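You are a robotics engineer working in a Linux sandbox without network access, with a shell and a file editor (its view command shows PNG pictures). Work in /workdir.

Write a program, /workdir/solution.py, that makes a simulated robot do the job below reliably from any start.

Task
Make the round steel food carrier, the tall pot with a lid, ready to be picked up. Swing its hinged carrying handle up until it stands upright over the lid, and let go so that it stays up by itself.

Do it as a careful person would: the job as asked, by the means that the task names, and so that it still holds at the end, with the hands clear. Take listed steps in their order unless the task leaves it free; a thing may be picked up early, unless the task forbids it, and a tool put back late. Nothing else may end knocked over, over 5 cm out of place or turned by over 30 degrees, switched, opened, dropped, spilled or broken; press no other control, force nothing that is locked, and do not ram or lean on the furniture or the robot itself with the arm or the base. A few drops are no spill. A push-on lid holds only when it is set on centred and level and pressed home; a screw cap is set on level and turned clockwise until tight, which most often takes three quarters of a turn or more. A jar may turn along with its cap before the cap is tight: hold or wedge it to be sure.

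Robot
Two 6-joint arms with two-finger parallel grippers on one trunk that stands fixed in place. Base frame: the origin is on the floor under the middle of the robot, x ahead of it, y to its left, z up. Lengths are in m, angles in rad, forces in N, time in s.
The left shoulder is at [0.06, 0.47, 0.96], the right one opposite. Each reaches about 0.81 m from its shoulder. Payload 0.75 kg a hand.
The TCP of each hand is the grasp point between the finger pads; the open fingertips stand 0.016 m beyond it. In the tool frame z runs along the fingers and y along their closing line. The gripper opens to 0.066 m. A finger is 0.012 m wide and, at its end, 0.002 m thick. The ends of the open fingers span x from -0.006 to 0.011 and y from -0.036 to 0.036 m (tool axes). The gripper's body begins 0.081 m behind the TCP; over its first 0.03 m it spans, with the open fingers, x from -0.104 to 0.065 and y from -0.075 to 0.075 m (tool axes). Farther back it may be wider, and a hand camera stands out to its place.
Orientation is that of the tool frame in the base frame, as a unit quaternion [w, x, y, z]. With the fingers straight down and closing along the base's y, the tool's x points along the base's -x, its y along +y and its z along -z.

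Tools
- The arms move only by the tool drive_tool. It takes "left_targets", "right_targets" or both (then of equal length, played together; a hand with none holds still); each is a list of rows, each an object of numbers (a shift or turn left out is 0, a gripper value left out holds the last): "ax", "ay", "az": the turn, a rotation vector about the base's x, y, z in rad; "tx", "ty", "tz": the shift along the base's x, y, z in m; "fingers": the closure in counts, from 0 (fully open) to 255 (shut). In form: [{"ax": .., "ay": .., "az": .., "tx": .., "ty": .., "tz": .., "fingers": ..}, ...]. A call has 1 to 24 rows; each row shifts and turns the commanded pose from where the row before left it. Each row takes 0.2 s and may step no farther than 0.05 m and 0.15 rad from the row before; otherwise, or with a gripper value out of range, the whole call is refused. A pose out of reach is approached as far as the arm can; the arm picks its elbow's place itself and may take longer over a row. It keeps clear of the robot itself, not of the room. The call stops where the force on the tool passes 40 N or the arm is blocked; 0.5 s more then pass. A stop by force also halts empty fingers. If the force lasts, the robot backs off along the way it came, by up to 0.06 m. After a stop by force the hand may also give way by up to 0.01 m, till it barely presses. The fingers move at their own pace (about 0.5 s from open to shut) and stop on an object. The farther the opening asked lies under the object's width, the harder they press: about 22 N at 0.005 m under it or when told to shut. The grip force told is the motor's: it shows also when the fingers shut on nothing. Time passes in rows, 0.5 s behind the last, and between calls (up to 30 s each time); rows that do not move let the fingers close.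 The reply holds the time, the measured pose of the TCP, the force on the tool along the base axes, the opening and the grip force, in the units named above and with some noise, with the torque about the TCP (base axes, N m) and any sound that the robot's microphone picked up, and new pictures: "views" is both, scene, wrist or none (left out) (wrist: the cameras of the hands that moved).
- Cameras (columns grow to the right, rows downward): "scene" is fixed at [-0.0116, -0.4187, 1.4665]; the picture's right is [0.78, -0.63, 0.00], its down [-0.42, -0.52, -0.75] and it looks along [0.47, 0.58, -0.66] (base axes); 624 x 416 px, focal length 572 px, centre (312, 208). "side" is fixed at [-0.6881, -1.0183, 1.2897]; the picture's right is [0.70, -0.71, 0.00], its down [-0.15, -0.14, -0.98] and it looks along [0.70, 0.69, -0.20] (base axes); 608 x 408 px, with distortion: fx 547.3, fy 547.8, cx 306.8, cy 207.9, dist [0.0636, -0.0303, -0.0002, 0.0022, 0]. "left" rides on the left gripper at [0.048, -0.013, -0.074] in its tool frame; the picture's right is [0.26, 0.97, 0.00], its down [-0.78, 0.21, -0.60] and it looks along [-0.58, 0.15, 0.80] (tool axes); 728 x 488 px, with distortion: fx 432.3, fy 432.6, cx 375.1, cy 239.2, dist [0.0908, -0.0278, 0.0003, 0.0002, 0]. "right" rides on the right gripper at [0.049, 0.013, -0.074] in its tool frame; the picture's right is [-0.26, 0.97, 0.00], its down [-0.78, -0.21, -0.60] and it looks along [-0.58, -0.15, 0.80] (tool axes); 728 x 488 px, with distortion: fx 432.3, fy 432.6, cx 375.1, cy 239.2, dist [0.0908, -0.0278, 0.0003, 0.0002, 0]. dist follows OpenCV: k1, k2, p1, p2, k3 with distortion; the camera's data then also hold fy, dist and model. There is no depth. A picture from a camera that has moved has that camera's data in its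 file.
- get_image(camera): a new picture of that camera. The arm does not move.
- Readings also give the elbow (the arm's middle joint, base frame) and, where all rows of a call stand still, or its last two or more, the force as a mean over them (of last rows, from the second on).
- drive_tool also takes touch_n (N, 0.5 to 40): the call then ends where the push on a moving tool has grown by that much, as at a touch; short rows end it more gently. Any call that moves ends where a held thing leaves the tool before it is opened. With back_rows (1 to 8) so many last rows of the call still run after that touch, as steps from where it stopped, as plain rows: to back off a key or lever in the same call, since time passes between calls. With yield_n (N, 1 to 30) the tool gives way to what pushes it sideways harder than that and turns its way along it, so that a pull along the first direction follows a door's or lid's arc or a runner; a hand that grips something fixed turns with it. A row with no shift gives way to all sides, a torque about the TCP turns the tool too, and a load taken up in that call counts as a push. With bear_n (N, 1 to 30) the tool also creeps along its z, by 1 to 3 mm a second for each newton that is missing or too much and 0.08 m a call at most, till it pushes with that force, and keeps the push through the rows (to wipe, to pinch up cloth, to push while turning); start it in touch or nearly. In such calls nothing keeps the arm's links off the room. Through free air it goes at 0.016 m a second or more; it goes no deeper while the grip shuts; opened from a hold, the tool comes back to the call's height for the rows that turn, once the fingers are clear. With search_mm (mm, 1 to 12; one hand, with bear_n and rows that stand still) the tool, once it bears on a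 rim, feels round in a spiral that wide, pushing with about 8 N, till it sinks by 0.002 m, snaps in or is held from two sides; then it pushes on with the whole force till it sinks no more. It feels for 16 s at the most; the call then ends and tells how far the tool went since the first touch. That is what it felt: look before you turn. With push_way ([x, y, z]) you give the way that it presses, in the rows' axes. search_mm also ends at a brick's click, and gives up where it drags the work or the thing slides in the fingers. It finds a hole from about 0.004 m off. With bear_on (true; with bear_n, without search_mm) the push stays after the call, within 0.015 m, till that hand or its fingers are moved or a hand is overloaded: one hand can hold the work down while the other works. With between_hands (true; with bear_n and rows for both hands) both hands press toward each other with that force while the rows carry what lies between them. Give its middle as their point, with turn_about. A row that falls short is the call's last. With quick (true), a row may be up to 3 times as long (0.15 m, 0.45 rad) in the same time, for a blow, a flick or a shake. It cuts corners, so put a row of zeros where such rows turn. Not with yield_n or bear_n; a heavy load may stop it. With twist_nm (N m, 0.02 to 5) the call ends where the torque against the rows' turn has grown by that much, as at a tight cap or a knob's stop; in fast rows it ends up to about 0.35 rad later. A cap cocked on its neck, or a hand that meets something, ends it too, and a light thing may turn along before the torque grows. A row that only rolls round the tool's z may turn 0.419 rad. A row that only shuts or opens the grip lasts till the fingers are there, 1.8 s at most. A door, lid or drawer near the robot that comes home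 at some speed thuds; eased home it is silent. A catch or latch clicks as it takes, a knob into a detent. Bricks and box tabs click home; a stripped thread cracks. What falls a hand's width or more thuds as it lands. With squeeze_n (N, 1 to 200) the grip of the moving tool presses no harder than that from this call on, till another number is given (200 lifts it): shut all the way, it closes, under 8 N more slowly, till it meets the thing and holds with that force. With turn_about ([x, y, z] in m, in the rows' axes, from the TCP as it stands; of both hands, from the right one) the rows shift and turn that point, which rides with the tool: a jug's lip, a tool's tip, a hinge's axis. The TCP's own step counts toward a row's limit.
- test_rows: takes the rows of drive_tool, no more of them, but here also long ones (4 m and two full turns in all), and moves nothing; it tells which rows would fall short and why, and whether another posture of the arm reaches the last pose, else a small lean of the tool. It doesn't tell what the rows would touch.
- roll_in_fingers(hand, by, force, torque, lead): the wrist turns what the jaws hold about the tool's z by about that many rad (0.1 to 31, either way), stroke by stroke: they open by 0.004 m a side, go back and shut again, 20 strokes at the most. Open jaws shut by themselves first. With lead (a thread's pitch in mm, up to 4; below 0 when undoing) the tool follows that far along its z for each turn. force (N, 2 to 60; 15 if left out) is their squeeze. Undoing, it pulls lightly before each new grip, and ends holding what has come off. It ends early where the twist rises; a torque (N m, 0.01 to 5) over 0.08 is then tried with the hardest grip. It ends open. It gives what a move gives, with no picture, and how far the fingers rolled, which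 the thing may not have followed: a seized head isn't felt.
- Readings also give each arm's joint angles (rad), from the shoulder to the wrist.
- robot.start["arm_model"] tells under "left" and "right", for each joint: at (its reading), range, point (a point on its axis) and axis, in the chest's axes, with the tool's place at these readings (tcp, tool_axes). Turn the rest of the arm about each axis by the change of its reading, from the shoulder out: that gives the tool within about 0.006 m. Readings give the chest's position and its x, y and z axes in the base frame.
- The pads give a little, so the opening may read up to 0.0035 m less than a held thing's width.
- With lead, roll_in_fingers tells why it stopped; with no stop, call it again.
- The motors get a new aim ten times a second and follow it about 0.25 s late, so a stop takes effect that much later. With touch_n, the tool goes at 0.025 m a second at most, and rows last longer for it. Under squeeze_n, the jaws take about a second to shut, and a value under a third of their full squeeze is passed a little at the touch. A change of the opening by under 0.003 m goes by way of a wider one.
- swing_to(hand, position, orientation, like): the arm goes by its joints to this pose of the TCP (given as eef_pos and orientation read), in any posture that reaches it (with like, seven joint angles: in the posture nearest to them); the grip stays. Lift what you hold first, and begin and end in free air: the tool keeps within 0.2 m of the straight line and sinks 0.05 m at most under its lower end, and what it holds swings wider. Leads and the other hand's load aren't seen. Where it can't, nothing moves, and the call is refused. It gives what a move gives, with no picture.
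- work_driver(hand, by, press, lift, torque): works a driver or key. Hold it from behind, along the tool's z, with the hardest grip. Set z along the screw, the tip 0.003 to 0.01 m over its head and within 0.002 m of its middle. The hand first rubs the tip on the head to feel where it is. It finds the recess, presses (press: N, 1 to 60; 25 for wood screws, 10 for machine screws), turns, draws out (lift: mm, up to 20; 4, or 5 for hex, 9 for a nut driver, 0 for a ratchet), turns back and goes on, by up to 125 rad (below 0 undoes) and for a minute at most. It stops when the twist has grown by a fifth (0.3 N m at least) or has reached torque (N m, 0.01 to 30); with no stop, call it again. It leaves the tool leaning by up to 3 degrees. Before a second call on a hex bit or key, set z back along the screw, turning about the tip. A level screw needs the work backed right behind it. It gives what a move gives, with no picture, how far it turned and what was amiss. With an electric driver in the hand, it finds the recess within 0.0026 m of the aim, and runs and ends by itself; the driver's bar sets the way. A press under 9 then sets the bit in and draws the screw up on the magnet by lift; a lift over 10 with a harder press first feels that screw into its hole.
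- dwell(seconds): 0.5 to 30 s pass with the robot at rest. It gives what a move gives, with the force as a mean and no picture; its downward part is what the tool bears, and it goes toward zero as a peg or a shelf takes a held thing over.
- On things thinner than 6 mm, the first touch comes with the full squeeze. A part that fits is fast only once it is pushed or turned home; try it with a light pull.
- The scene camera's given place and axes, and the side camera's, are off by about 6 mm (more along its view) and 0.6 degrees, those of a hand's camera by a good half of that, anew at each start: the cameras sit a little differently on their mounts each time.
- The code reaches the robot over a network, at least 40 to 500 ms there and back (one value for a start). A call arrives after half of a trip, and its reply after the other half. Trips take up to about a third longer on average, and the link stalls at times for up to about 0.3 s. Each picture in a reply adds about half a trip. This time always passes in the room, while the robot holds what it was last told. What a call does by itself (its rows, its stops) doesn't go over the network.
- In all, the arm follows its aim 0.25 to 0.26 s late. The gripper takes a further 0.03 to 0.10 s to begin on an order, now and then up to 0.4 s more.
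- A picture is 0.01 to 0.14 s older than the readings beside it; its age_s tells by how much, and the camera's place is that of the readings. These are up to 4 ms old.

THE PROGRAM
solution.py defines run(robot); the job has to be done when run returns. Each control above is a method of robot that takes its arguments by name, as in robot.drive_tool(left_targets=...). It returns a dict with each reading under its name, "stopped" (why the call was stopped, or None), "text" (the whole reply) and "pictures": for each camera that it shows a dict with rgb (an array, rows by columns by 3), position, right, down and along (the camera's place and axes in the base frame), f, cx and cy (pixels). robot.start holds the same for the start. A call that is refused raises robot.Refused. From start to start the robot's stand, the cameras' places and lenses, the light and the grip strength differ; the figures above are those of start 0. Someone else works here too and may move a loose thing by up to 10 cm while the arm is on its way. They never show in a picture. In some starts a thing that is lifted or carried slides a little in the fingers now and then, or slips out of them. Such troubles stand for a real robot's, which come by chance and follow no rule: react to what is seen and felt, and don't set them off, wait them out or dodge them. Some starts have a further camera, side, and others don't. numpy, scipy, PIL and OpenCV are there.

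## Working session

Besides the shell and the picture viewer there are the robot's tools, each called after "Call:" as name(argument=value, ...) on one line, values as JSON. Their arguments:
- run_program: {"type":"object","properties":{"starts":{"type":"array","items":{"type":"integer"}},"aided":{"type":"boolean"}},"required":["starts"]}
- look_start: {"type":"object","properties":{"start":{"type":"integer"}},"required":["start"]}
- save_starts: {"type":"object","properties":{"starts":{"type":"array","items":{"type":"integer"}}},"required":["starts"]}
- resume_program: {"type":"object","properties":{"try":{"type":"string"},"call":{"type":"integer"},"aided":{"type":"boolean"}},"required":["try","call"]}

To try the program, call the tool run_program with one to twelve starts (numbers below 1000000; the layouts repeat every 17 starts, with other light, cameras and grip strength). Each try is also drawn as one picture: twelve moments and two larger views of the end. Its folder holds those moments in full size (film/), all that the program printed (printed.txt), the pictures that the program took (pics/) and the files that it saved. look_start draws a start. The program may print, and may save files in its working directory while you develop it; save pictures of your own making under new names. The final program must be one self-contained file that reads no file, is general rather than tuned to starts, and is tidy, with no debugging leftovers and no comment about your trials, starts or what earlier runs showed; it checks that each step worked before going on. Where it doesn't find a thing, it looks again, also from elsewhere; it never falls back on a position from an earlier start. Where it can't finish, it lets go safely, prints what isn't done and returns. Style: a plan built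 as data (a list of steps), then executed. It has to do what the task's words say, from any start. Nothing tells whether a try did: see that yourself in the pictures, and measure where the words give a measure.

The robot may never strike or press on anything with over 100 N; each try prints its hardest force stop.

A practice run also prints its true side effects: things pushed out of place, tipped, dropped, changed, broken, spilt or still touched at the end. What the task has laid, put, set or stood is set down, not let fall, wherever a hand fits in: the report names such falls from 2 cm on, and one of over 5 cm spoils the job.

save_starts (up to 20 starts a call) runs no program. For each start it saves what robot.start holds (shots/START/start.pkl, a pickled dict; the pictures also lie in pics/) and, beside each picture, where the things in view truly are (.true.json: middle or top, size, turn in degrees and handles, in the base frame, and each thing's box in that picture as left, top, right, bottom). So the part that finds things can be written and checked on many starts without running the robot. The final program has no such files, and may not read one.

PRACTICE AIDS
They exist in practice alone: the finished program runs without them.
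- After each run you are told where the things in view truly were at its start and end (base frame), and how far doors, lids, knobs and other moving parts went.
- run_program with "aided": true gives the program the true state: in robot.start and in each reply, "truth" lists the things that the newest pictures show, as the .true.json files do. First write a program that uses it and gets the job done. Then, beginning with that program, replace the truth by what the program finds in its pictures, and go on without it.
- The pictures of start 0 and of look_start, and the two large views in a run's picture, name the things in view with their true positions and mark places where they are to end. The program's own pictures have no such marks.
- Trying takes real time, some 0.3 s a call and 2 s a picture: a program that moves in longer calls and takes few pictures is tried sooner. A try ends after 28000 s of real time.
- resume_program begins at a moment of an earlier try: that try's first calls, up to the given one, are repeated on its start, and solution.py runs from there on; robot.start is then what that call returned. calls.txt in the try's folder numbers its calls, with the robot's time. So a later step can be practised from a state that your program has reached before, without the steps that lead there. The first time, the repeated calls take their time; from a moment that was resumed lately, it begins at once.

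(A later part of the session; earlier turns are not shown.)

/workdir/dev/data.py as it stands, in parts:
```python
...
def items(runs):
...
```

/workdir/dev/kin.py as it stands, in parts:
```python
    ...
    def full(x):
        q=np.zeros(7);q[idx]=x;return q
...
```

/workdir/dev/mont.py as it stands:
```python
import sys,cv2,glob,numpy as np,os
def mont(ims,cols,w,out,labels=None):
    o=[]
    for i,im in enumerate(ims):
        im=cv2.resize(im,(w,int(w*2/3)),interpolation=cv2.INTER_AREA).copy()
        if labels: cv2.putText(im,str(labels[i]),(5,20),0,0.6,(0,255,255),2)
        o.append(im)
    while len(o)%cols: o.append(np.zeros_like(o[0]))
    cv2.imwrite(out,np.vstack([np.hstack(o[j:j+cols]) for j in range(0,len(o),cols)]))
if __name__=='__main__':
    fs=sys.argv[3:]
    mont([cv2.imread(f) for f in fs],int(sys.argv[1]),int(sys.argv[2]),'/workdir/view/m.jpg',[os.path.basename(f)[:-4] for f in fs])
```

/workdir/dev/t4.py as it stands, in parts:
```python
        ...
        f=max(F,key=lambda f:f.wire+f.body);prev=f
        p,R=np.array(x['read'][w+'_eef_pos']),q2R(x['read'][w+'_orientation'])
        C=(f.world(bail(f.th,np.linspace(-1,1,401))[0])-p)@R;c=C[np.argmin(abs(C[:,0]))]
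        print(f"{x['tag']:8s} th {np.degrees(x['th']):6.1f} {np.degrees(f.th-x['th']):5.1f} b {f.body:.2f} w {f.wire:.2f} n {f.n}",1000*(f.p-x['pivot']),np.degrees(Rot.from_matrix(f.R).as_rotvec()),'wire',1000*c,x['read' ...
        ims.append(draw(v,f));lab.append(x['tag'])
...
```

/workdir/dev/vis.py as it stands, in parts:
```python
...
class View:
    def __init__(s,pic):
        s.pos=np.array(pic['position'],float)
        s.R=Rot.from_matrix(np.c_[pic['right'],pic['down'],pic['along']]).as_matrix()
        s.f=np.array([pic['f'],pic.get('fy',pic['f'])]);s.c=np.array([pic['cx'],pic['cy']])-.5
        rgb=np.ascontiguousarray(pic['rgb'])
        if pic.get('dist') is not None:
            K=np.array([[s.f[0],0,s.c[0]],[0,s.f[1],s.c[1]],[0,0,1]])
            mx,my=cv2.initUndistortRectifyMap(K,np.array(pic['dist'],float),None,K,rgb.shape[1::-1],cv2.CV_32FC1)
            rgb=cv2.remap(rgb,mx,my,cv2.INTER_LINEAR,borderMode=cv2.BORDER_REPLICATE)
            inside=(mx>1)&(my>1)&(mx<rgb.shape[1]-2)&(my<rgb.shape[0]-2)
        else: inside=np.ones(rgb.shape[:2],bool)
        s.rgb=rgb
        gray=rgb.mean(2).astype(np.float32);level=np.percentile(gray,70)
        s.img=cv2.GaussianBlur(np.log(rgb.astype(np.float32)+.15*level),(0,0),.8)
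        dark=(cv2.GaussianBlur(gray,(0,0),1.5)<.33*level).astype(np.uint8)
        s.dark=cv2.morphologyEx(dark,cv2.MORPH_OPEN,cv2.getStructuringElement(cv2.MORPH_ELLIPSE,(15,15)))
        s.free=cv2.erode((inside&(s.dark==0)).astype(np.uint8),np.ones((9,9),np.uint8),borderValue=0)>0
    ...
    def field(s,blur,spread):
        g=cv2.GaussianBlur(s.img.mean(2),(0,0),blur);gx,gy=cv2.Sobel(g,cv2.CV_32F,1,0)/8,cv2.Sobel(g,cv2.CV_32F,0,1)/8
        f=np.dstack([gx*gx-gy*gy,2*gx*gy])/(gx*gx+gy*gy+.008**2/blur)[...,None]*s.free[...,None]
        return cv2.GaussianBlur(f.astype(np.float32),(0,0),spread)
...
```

View /workdir/view/w_13.jpg

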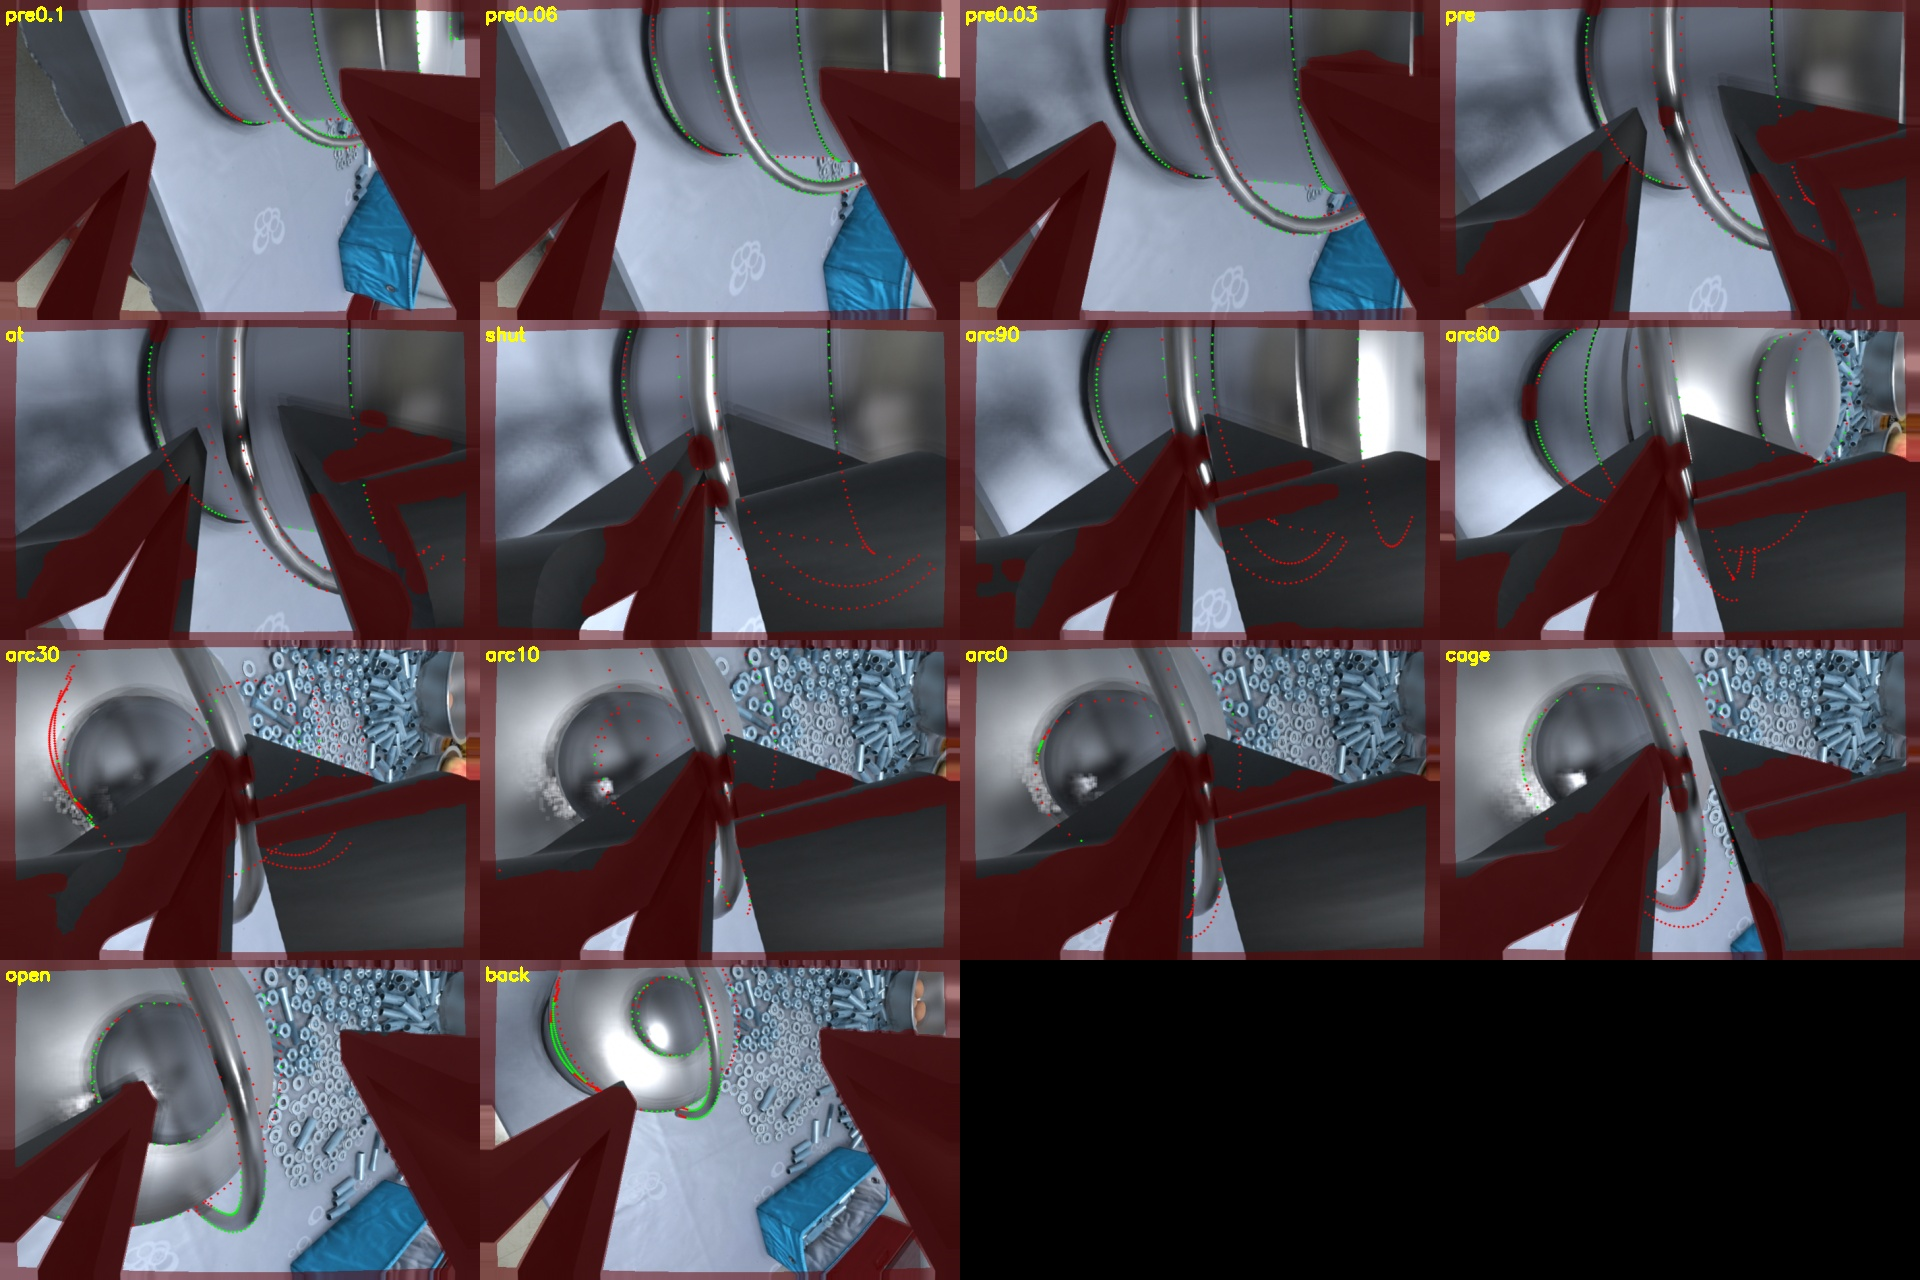

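```bash
mkdir -p /workdir/dev/src; cd /workdir/dev; cat > src/a_vision.py <<'E'
"""Swing the carrying handle of the steel food carrier upright and leave it standing.

One hand watches the carrier from the side. The other closes its fingers loosely
round the handle, leads it up along its arc, sets it upright by what the watching
hand sees, lets go and draws back. Lengths are in m and angles in rad.
"""
from dataclasses import dataclass, field

import cv2
import numpy as np
from scipy.spatial.transform import Rotation

DEG = np.pi / 180
ACROSS, UP = np.array([0.0, 1.0, 0.0]), np.array([0.0, 0.0, 1.0])

# The carrier's shape. Its frame sits midway between the hinges, with y along them and z up.
WALL_R, BAND_R, LID_R, DOME_R, KNOB_R = 0.0742, 0.076, 0.0757, 0.056, 0.0283
BOTTOM_Z, FOOT_Z, SEAM_Z, RIM_Z = -0.119, -0.107, -0.0152, 0.0322
DOME_Z, NECK_Z, KNOB_Z = 0.038, 0.0423, 0.0575
HANDLE_SPAN, HANDLE_RISE, HANDLE_ARCH, WIRE_R = 0.087, 0.1053, 0.0905, 0.004

# How an outline shows in a picture, and the share of it that must be found there.
ANY_STEP, DARK_STEP, DARK_LINE = range(3)
BODY_FOUND, HANDLE_FOUND = 0.5, 0.25


class Setback(Exception):
    """A step did not give what it should."""


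def unit(v):
    return v / np.maximum(np.linalg.norm(v, axis=-1, keepdims=True), 1e-12)


def turn(vector):
    return Rotation.from_rotvec(vector).as_matrix()


def turn_between(axes, goal):
    return Rotation.from_matrix(goal @ axes.T).as_rotvec()


# ---------------------------------------------------------------- seeing

class Picture:
    """An undistorted picture, with the grippers masked out."""

    def __init__(self, shot, grippers):
        self.eye = np.array(shot["position"], float)
        self.axes = Rotation.from_matrix(np.c_[shot["right"], shot["down"], shot["along"]]).as_matrix()
        self.focal = np.array([shot["f"], shot.get("fy", shot["f"])])
        self.centre = np.array([shot["cx"], shot["cy"]]) - 0.5
        rgb = np.ascontiguousarray(shot["rgb"])
        height, width = rgb.shape[:2]
        lens = np.vstack([np.c_[np.diag(self.focal), self.centre], UP])
        bend = np.array(shot.get("dist", np.zeros(5)), float)
        u, v = cv2.initUndistortRectifyMap(lens, bend, None, lens, (width, height), cv2.CV_32FC1)
        rgb = cv2.remap(rgb, u, v, cv2.INTER_LINEAR, borderMode=cv2.BORDER_REPLICATE).astype(np.float32)
        gray = cv2.GaussianBlur(rgb.mean(2), (0, 0), 1.5)
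        level = max(float(np.percentile(gray, 70)), 1.0)
        self.tones = cv2.GaussianBlur(np.log(rgb + 0.15 * level), (0, 0), 0.8)

        rays = np.dstack(np.meshgrid(np.arange(width), np.arange(height)))[2::4, 2::4]
        rays = unit(np.dstack([(rays - self.centre) / self.focal, np.ones(rays.shape[:2])])) @ self.axes.T
        balls = grippers[:, :3] - self.eye
        near = (rays @ balls.T > np.sqrt(np.maximum((balls ** 2).sum(1) - grippers[:, 3] ** 2, 0))).any(2)
        near = cv2.resize(near.astype(np.uint8), (width, height), interpolation=cv2.INTER_NEAREST)
        dark = cv2.morphologyEx((gray < 0.33 * level) * near, cv2.MORPH_OPEN,
                                cv2.getStructuringElement(cv2.MORPH_ELLIPSE, (15, 15)))
        free = (dark == 0) & (u > 1) & (v > 1) & (u < width - 2) & (v < height - 2)
        self.free = cv2.erode(free.astype(np.uint8), np.ones((9, 9), np.uint8), borderValue=0) > 0

    def project(self, points):
        local = (points - self.eye) @ self.axes
        return local[..., :2] / np.maximum(local[..., 2:], 1e-3) * self.focal + self.centre

    def project_curve(self, points, tangents):
        """Pixels of a curve's points, and the curve's normals there."""
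        pixels = self.project(points)
        along = unit(self.project(points + 1e-4 * tangents) - pixels)
        return pixels, np.stack([-along[..., 1], along[..., 0]], -1)

    def shows(self, pixels):
        index = np.clip(np.round(pixels), 0, np.array(self.free.shape[::-1]) - 1).astype(int)
        return self.free[index[..., 1], index[..., 0]]

    def grain(self, blur, spread):
        """A function that tells how well edges run across given normals at given pixels."""
        gray = cv2.GaussianBlur(self.tones.mean(2), (0, 0), blur)
        gx, gy = (cv2.Sobel(gray, cv2.CV_32F, *order) / 8 for order in ((1, 0), (0, 1)))
        weight = self.free / (gx ** 2 + gy ** 2 + 0.008 ** 2 / blur)
        ways = np.dstack([(gx ** 2 - gy ** 2) * weight, 2 * gx * gy * weight])
        ways = cv2.GaussianBlur(ways.astype(np.float32), (0, 0), spread)

        def agreement(pixels, normals):
            way = cv2.remap(ways, pixels.astype(np.float32), None, cv2.INTER_LINEAR)
            nx, ny = normals[..., 0], normals[..., 1]
            return way[..., 0] * (nx ** 2 - ny ** 2) + 2 * way[..., 1] * nx * ny
        return agreement

    def edges(self, pixels, normals, kinds, reach):
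        """Offsets and strengths of the edges within reach pixels along each normal."""
        steps = np.arange(-reach - 4, reach + 5)
        sideways = normals[:, None, None, ::-1] * [1, -1] * np.arange(-4, 5, 2)[:, None]
        grid = pixels[:, None, None] + steps[:, None, None] * normals[:, None, None] + sideways
        tones = cv2.remap(self.tones, grid.reshape(len(pixels), -1, 2).astype(np.float32), None,
                          cv2.INTER_LINEAR, borderMode=cv2.BORDER_REPLICATE).reshape(*grid.shape[:3], 3)
        slopes = (tones[:, 4:-2] - tones[:, 2:-4]) / 2
        slope, clutter = slopes.mean(2), np.sqrt(slopes.var(2).mean(2))
        gray = tones.mean((2, 3))
        before, after = gray[:, :-6] - gray[:, 3:-3], gray[:, 6:] - gray[:, 3:-3]
        dip = np.minimum(before, after)
        response = np.choose(kinds[:, None], [np.sqrt((slope ** 2).mean(2)), np.maximum(-slope.mean(2), 0),
                                              (dip / 2 + 0.1 * (before + after)) * (dip > 0)])
        low, mid, high = response[:, :-2], response[:, 1:-1], response[:, 2:]
        peak = (mid > low) & (mid >= high)
        offsets = steps[4:-4] + peak * 0.5 * (low - high) / np.minimum(low - 2 * mid + high, -1e-9)
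        return offsets, peak * mid ** 2 / (mid ** 2 + 0.015 ** 2 + (1.5 * clutter[:, 1:-1]) ** 2)


@dataclass
class Carrier:
    """Where the carrier stands. The handle's angle is 0 upright and grows toward the robot."""
    pivot: np.ndarray
    axes: np.ndarray = field(default_factory=lambda: np.eye(3))
    angle: float = None
    body_score: float = 0.0
    handle_score: float = 0.0

    def place(self, points):
        return self.pivot + points @ self.axes.T

    def handle_top(self, angle):
        return self.place(handle_curve(angle, np.zeros(1))[0][0])


def handle_curve(angle, along):
    """Points and tangents of the wire's centre line; along is 0 at its top."""
    out = np.array([-np.sin(angle), 0.0, np.cos(angle)])
    along = along[:, None]
    bend = np.clip(along, -np.pi / 2, np.pi / 2)
    height = HANDLE_RISE - HANDLE_ARCH * (1 - np.cos(bend) + abs(along - bend))
    return (HANDLE_SPAN * np.sin(bend) * ACROSS + height * out,
            unit(HANDLE_SPAN * np.cos(bend) * ACROSS - HANDLE_ARCH * np.sin(bend) * out))


def outline(eye, angle, density=1.0):
    """The outlines visible from eye, in the carrier's frame: points, tangents, kinds, on the wire or not."""
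    bearing, distance = np.arctan2(eye[1], eye[0]), np.hypot(eye[0], eye[1])
    parts = []

    def ring(radius, z, bearings):
        c, s = np.cos(bearings), np.sin(bearings)
        return np.c_[radius * c, radius * s, z + 0 * c], np.c_[-s, c, 0 * c]

    def limb(radius):
        return np.arccos(min(radius / distance, 1))

    for radius, z, kind, count in ((WALL_R, FOOT_Z, DARK_STEP, 50), (BAND_R, SEAM_Z, DARK_LINE, 50),
                                   (KNOB_R, NECK_Z, ANY_STEP, 14)):
        front = np.linspace(-1, 1, int(count * density)) * (limb(radius) - 0.08)
        parts.append((*ring(radius, z, bearing + front), kind))
    for radius, z, count in ((LID_R, RIM_Z, 100), (KNOB_R, KNOB_Z, 36)):
        around = np.linspace(0, 2 * np.pi, int(count * density), endpoint=False)
        parts.append((*ring(radius, z, bearing + around), ANY_STEP))
    for radius, low, high, count in ((WALL_R, FOOT_Z + 0.003, SEAM_Z - 0.006, 14),
                                     (BAND_R, SEAM_Z + 0.004, RIM_Z - 0.018, 5),
                                     (KNOB_R, NECK_Z + 0.003, KNOB_Z - 0.002, 2)):
        z = np.linspace(low, high, max(1, int(count * density)))
        for side in (1, -1):
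            points = ring(radius, z, np.full(len(z), bearing + side * limb(radius)))[0]
            parts.append((points, np.tile(UP, (len(z), 1)), ANY_STEP))
    on_body = sum(len(part[0]) for part in parts)
    if angle is not None:
        middle, tangents = handle_curve(angle, np.linspace(-1.7, 1.7, 70))
        flank = WIRE_R * unit(np.cross(tangents, middle - eye))
        parts += [(middle + flank, tangents, ANY_STEP), (middle - flank, tangents, ANY_STEP)]
    points, tangents = (np.vstack([part[i] for part in parts]) for i in (0, 1))
    kinds = np.concatenate([np.full(len(part[0]), part[2]) for part in parts])
    wire = np.arange(len(points)) >= on_body

    rays = unit(eye - points)
    path = points[:, None] + np.linspace(0.002, 0.2, 45)[:, None] * rays[:, None]
    solid = np.interp(path[..., 2], [BOTTOM_Z, RIM_Z, DOME_Z, NECK_Z, KNOB_Z, KNOB_Z + 0.0015],
                      [WALL_R, WALL_R, DOME_R, KNOB_R, KNOB_R, 0]) - 0.001
    visible = (np.hypot(path[..., 0], path[..., 1]) >= solid).all(1)
    if angle is not None:
        to_wire = middle - points[:, None]
        ahead = (to_wire * rays[:, None]).sum(2)
        covers = (ahead > 0.03 * wire[:, None]) & ((to_wire ** 2).sum(2) - ahead ** 2 < (1.5 * WIRE_R) ** 2)
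        visible &= ~covers.any(1)
    return points, tangents, kinds, wire, visible


def fit(picture, guess, reaches, doubt):
    """Draw the guess onto the picture's edges. doubt is that of its place, tilt, yaw and handle angle."""
    upright = np.outer(guess.axes[:, 2], guess.axes[:, 2])
    trust = np.diag(1 / np.repeat(doubt, [3, 3, 0, 1]) ** 2)
    trust[3:6, 3:6] += upright * (1 / doubt[2] ** 2 - 1 / doubt[1] ** 2)
    pivot, axes, swung = guess.pivot, guess.axes, 0.0
    for reach in reaches:
        angle = None if guess.angle is None else guess.angle + swung
        points, tangents, kinds, wire, used = outline((picture.eye - pivot) @ axes, angle)
        points = pivot + points @ axes.T
        pixels, normals = picture.project_curve(points, tangents @ axes.T)
        used &= picture.shows(pixels)
        used[wire] = np.tile(used[wire].reshape(2, -1).all(0), 2)
        if used.sum() < 20:
            return Carrier(guess.pivot, guess.axes, guess.angle)
        points, pixels, normals, kinds, wire = (a[used] for a in (points, pixels, normals, kinds, wire))

        offsets, strengths = picture.edges(pixels, normals, kinds, reach)
        if wire.any():
            other_flank = np.roll(strengths[wire], wire.sum() // 2, 0)
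            strengths[wire] *= 0.2 + 0.8 * cv2.dilate(other_flank, np.ones((1, 3), np.uint8))

        local, scaled = (points - picture.eye) @ picture.axes, normals * picture.focal
        shift = np.c_[scaled, -(scaled * local[:, :2]).sum(1) / local[:, 2]] / local[:, 2:] @ picture.axes.T
        spin = np.cross(points - pivot, shift)
        slope = np.c_[shift, spin - np.outer(~wire * (spin @ axes[:, 2]), axes[:, 2]), -(spin @ axes[:, 1]) * wire]
        pull = trust @ np.r_[guess.pivot - pivot, turn_between(axes, guess.axes), -swung]
        change = np.zeros(7)
        for blur in np.geomspace(reach / 2, max(reach / 6, 0.9), 8):
            weights = strengths * np.exp(-0.5 * ((offsets - (slope @ change)[:, None]) / blur) ** 2)
            weights /= (weights.sum(1, keepdims=True) + 0.15) * (3 * blur) ** 2
            change = np.linalg.solve(slope.T * weights.sum(1) @ slope + trust,
                                     slope.T @ (weights * offsets).sum(1) + pull)
        pivot, axes, swung = pivot + change[:3], turn(change[3:6]) @ axes, swung + change[6]
    hits = (strengths * np.exp(-0.5 * ((offsets - (slope @ change)[:, None]) / 1.2) ** 2)).max(1)
    return Carrier(pivot, axes, None if guess.angle is None else guess.angle + swung,
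                   hits[~wire].sum() / max((~wire).sum(), 60), hits[wire].sum() / max(wire.sum(), 40))


def find_body(picture, middle, room, yaw=0.0):
    """The best match of the carrier's body whose pivot lies within room of middle."""
    blur = max(1.0, 0.003 * picture.focal[0] / np.linalg.norm(middle - picture.eye))
    agreement = picture.grain(max(0.45 * blur, 0.5), 1.2 * blur)
    spans = [np.arange(-half, half + 1e-6, step) for half, step in zip(room, (0.007, 0.007, 0.015))]
    places = middle + np.stack(np.meshgrid(*spans), -1).reshape(-1, 3)
    away = picture.eye - middle
    points, tangents, _, _, visible = outline(np.array([np.hypot(*away[:2]), 0, away[2]]), None, 0.3)
    scores = []
    for batch in np.array_split(places, len(places) // 4000 + 1):
        facing = unit((picture.eye - batch) * [1, 1, 0])
        frames = np.stack([facing, np.cross(UP, facing), np.tile(UP, (len(batch), 1))], 1)
        curve = picture.project_curve(batch[:, None] + points[visible] @ frames, tangents[visible] @ frames)
        scores.append(agreement(*curve).mean(1))
    scores, fits = np.concatenate(scores), []
    for _ in range(6):
        best = places[scores.argmax()]
        scores[np.linalg.norm(places - best, axis=1) < 0.02] = -np.inf
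        fits.append(fit(picture, Carrier(best, turn(yaw * UP)), (20, 14, 10, 6, 4), (0.03, 0.07, 0.15, 0.3)))
    return max(fits, key=lambda carrier: carrier.body_score)


def find_handle(picture, body, yaw_room, low, high):
    """The best match of the handle on this body, at an angle from low to high."""
    agreement = picture.grain(0.6, 1.0)
    yaws, angles = np.arange(-yaw_room, yaw_room + 1e-6, DEG), np.arange(low, high + 1e-6, DEG / 2)
    points, tangents = map(np.array, zip(*[handle_curve(a, np.linspace(-1.7, 1.7, 44)) for a in angles]))
    scores = []
    for yaw in yaws:
        axes = body.axes @ turn(yaw * UP)
        middle = body.pivot + points @ axes.T
        pixels, normals = picture.project_curve(middle, tangents @ axes.T)
        flank = normals * WIRE_R * picture.focal[0] / ((middle - picture.eye) @ picture.axes[:, 2:])
        one, other = agreement(pixels + flank, normals), agreement(pixels - flank, normals)
        scores.append((np.minimum(one, other) + 0.25 * (one + other)).mean(1))
    scores, fits = np.array(scores), []
    for _ in range(6):
        i, j = np.unravel_index(scores.argmax(), scores.shape)
        scores[np.hypot(*np.meshgrid(angles - angles[j], yaws - yaws[i])) < 2.5 * DEG] = -np.inf
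        guess = Carrier(body.pivot, body.axes @ turn(yaws[i] * UP), angles[j])
        fits.append(fit(picture, guess, (5, 4, 3), (0.002, 0.01, 0.03, 0.03)))
    return max(fits, key=lambda carrier: carrier.body_score + carrier.handle_score)
E
cat > dv.py <<'E'
import sys;sys.path.insert(0,'/workdir/dev/src')
from a_vision import *
from mont import mont
np.set_printoptions(precision=1,suppress=True,linewidth=190)
def q2R(q): return Rotation.from_quat([q[1],q[2],q[3],q[0]]).as_matrix()
def balls(read,hands):
    out=[]
    for h in hands:
        p,R,g=np.array(read[h+'_eef_pos']),q2R(read[h+'_orientation']),read[h+'_finger_gap']
        for back in np.linspace(0,.07,8):
            for s in (1,-1): out.append(np.r_[p+R@[0,s*(g/2+.25*back),.012-back],.013+.3*back])
    return np.array(out)
def draw(pic,shot,c):
    im=np.clip((np.exp(pic.tones)-np.exp(pic.tones).min())*1.1,0,255).astype(np.uint8)[:,:,::-1].copy();im[~pic.free]=im[~pic.free]//2+np.array([0,0,50],np.uint8)
    P,T,k,w,u=outline((pic.eye-c.pivot)@c.axes,c.angle);uv,n=pic.project_curve(c.place(P),T@c.axes.T);u&=pic.shows(uv)
    if u.any():
        off,st=pic.edges(uv[u],n[u],k[u],3);hit=(st*np.exp(-.5*(off/1.2)**2)).max(1)
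        for p,h in zip(uv[u],hit): cv2.circle(im,tuple((p*16).astype(int)),20,(0,255,0) if h>.4 else (0,0,255),-1,cv2.LINE_AA,4)
    return im
E
cat > t5.py <<'E'
from dv import *;from data import *
import time
I=items(RUNS);both=int(sys.argv[1]);ims=[];lab=[]
for run in RUNS:
    E=[];t=time.time()
    X=[x for x in I if x['run']==run and x['tag'] in('obs','survey') and x['cam']!='scene']
    for n,x in enumerate(X):
        v=Picture(x['pic'],balls(x['read'],['left','right'] if both else [x['cam']]));b=find_body(v,x['pivot'],(.04,.04,.03))
        f=find_handle(v,b,8*DEG,-120*DEG,120*DEG)
        alt=find_handle(v,b,8*DEG,*((-120*DEG,x['th']-6*DEG) if x['th']>.5 else (x['th']+6*DEG,120*DEG)))
        w=np.degrees(Rotation.from_matrix(f.axes@turn(-x['yaw']*UP)).as_rotvec())
        E.append(np.r_[np.degrees([x['th'],f.angle-x['th']]),100*f.body_score,100*f.handle_score,100*alt.handle_score,w[2]])
        if n in (len(X)-1,len(X)-3): ims.append(draw(v,x['pic'],f));lab.append(run)
    print(run,time.time()-t);print(np.array(E).T)
mont(ims,4,480,'/workdir/view/m.jpg',lab)
E
python t5.py 1 > /tmp/b1.txt; python t5.py 0 > /tmp/b0.txt; cat /tmp/b0.txt; echo; grep -A4 start /tmp/b1.txt | grep -v '^--' | awk 'NR%5==3||NR%5==0'
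```

```text
005_start0 25.491549015045166
[[114.  114.  114.  114.  114.  114.  114.  114.  114.  114.  114.  114.  114.  114.  114.  114.  114.  114. ]
 [  0.3  -0.1   0.1   0.2   0.3  -0.1   0.2   0.2   0.3   0.1   0.1   0.1   0.    0.1  -0.1  -0.1  -0.1   0.1]
 [ 72.1  62.2  74.8  77.   76.9  76.7  76.7  75.4  76.2  75.7  75.9  75.5  71.   71.3  71.   71.3  71.8  72.8]
 [ 64.1  47.9  59.2  73.   69.7  56.1  74.1  75.8  73.3  74.7  75.2  75.1  74.4  73.9  73.9  73.9  73.1  70.3]
 [ 62.6  46.5  34.9  35.2  34.9   7.5  35.3  36.6  36.7  34.8  34.5  33.9  34.9  33.8  34.   32.6  34.1  32.7]
 [ -2.5   2.4  -1.1  -1.2  -1.   -1.2  -0.9  -1.   -1.   -1.1  -1.   -1.1  -1.1  -1.1  -1.5  -1.5  -0.9  -1.2]]
005_start1 25.050355911254883
[[114.  114.  114.  114.  114.  114.   91.6  57.5  20.1  -4.6  -3.8  -2.4  -2.4  -0.8  -0.8  -0.8  -0.8]
 [ -1.1  -0.6  -0.    0.    0.3   0.1   0.4  -0.3  -0.1  -0.2  -0.3  -0.3  -0.2  -0.2  -0.2  -0.2  -0.2]
 [ 71.6  64.2  65.7  66.6  66.7  64.9  68.3  71.1  70.   68.6  66.7  67.6  68.5  66.8  66.9  67.4  65.8]
 [ 51.9  58.4  61.   64.1  60.1  43.   62.8  39.3  34.   32.5  31.1  29.4  29.   34.6  37.3  35.4  44.4]
 [ 52.   55.1  20.3  15.9  14.1  13.9  16.8  20.1  12.3   5.8   7.4  10.2   6.    5.7   9.8   7.    6.9]
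 [ -2.4   0.9   0.5   0.4  -1.2  -1.   -3.5   0.7   0.3  -0.2  -0.2  -0.4  -0.3  -0.3  -0.3  -0.3  -0.3]]
005_start5 21.723933458328247
[[114.  114.  114.  114.  114.  114.   90.6  57.6   4.1  -5.4  -2.7  -1.7  -1.8  -1.3   0.3   0.3   0.3]
 [ -0.5  -0.6   0.2   0.1   0.3   0.8   0.1  -0.2  -0.1  -0.2  -0.2  -0.1  -0.2  -0.1   0.   -0.1  -0.1]
 [ 69.4  62.7  76.2  77.2  77.2  75.9  76.5  76.3  78.3  78.4  76.7  76.3  76.8  76.9  78.1  77.1  78.5]
 [ 57.4  50.   67.4  73.8  68.7  54.3  66.6  61.4  36.7  43.6  43.6  43.6  43.1  45.5  44.6  49.   52.6]
 [ 53.1  47.3  31.4  33.3  19.3  11.5  18.6  27.9  13.1  14.4   9.1  23.1  18.5   6.7  21.8   5.5   7.8]
 [  1.3   0.9   5.8   5.2   5.9   6.5   6.3   4.    5.1   4.9   4.8   4.9   4.8   4.8   4.7   4.8   4.8]]
005_start7 23.976898670196533
[[114.  114.  114.  114.  114.  114.   87.4  60.4  22.7   1.5  -3.6  -6.9  -2.6   4.1   3.    2.9   2.9 114. ]
 [ -0.4  -0.7   0.3   0.3   0.5   0.3   0.7  -0.3   0.3  -0.1  -0.1  -0.2  -0.8  -0.4  -0.1  -0.1  -0.2   0.5]
 [ 71.   63.6  67.8  66.5  67.1  67.3  67.2  69.9  70.4  68.6  69.2  68.4  68.4  67.4  67.5  67.7  67.9  66.9]
 [ 49.8  57.8  62.4  60.8  61.5  40.5  59.5  47.7  48.   35.3  34.5  35.9  35.5  35.2  34.4  32.1  47.2  38. ]
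 [ 48.5  56.4  25.7  13.6  13.7   9.5  13.3  16.1  17.1  10.5   9.6  10.8  12.9   9.2  14.2  13.    8.7  19. ]
 [  0.7   3.7   2.6   2.9   1.9   2.4  -0.6   5.6   3.4   3.6   3.5   3.5   3.5   3.6   3.6   3.6   3.7   1.2]]
005_start9 23.795289993286133
[[114.  114.  114.  114.  114.  114.   87.1  59.7  30.    2.2  -3.   -6.5   0.3   1.3   1.4   1.4]
 [  0.2  -0.    0.2   0.1   0.2  -0.    0.1  -0.3  -0.3  -0.1  -0.2  -0.2  -2.5  -0.2  -0.2  -0.1]
 [ 74.5  60.   75.5  77.5  77.4  76.2  74.5  78.1  79.   77.7  79.2  80.2  78.4  78.2  78.   79.2]
 [ 64.5  51.2  64.1  73.9  75.9  59.3  68.6  57.3  44.6  52.5  44.4  46.1  47.8  46.7  55.3  59.9]
 [ 62.4  53.2  23.   28.1  32.8   9.4  15.3  30.8  18.6  11.9  11.3  12.1  13.5  12.8  12.5  11.6]
 [ -1.3  -2.2   1.    0.8   1.6   0.8   2.8  -0.6   0.5   1.1   1.2   1.2   1.1   1.1   1.1   1.1]]
005_start13 20.859479427337646
[[114.  114.  114.  114.  114.  114.   90.4  57.7  -2.8  -2.6  -2.2  -2.2  -0.2   0.6   0.6   0.6]
 [ -0.7  -1.4   0.3   0.    0.2   0.    0.8  -0.3  -1.5  -0.3  -0.2   0.9  -0.2  -0.1  -0.3  -0.1]
 [ 70.   61.6  76.9  77.4  77.6  74.5  77.   77.4  80.6  79.8  78.6  77.9  79.1  78.6  78.5  79.5]
 [ 62.7  49.9  66.1  72.1  67.6  55.7  70.6  59.2  43.7  44.2  45.5  46.2  44.7  47.8  45.1  48.9]
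 [ 58.   48.6  35.2  32.2   8.   11.2  20.1  25.2   6.5  11.   23.8  19.2  18.6  18.9  18.5  18.8]
 [ -4.6   1.   -1.   -1.4  -1.   -1.    4.4  -3.2  -1.5  -1.7  -1.7  -1.6  -1.9  -1.8  -1.7  -1.8]]

 [  0.3  -0.1   0.1   0.2   0.3  -0.1   0.2   0.2   0.3   0.1   0.1   0.1   0.    0.1  -0.1  -0.1  -0.1   0.1]
 [ 64.1  47.9  59.2  73.   69.7  56.1  74.1  75.8  73.3  74.7  75.2  75.1  74.4  73.9  73.9  73.9  73.1  70.3]
 [ -1.1  -0.6  -0.    0.    0.3   0.1   0.4  -0.3  -0.1  -0.2  -0.3  -0.2  -0.1  -0.2  -0.2  -0.2  -0.2]
 [ 51.9  58.4  61.   64.1  60.1  43.   62.8  39.3  34.   33.   43.3  38.2  39.1  42.9  37.3  35.4  44.4]
 [ -0.5  -0.6   0.2   0.1   0.3   0.8   0.1  -0.2  -0.1  -0.3  -0.4  -0.2  -0.2  -0.2   0.   -0.1  -0.1]
 [ 57.4  50.   67.4  73.8  68.7  54.3  66.6  61.4  36.7  40.   40.5  42.7  39.8  41.5  40.4  55.   52.6]
 [ -0.4  -0.7   0.3   0.3   0.5   0.2   0.7  -0.3   0.3  -0.1  -0.1  -0.2  -0.8  -0.4  -0.1  -0.1  -0.2   0.5]
 [ 49.8  57.8  62.4  60.8  61.5  40.6  59.5  47.7  48.   35.3  34.5  35.9  35.5  35.2  34.4  33.8  47.2  38. ]
 [  0.2  -0.    0.2   0.1   0.2  -0.    0.1  -0.3  -0.4  -0.2  -0.3  -0.2  -2.9  -0.   -0.2  -0.1]
 [ 64.5  51.2  64.1  73.9  75.9  59.3  68.6  57.3  54.1  53.2  53.8  54.   52.3  54.8  61.7  59.9]
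 [ -0.7  -1.4   0.3   0.    0.2   0.    0.8  -0.3  -1.4  -0.3  -0.2   0.8  -0.2  -0.1  -0.2  -0.1]
 [ 62.7  49.9  66.1  72.1  67.6  55.7  70.6  59.2  59.4  59.4  61.6  60.1  60.   53.8  45.6  48.9]
```

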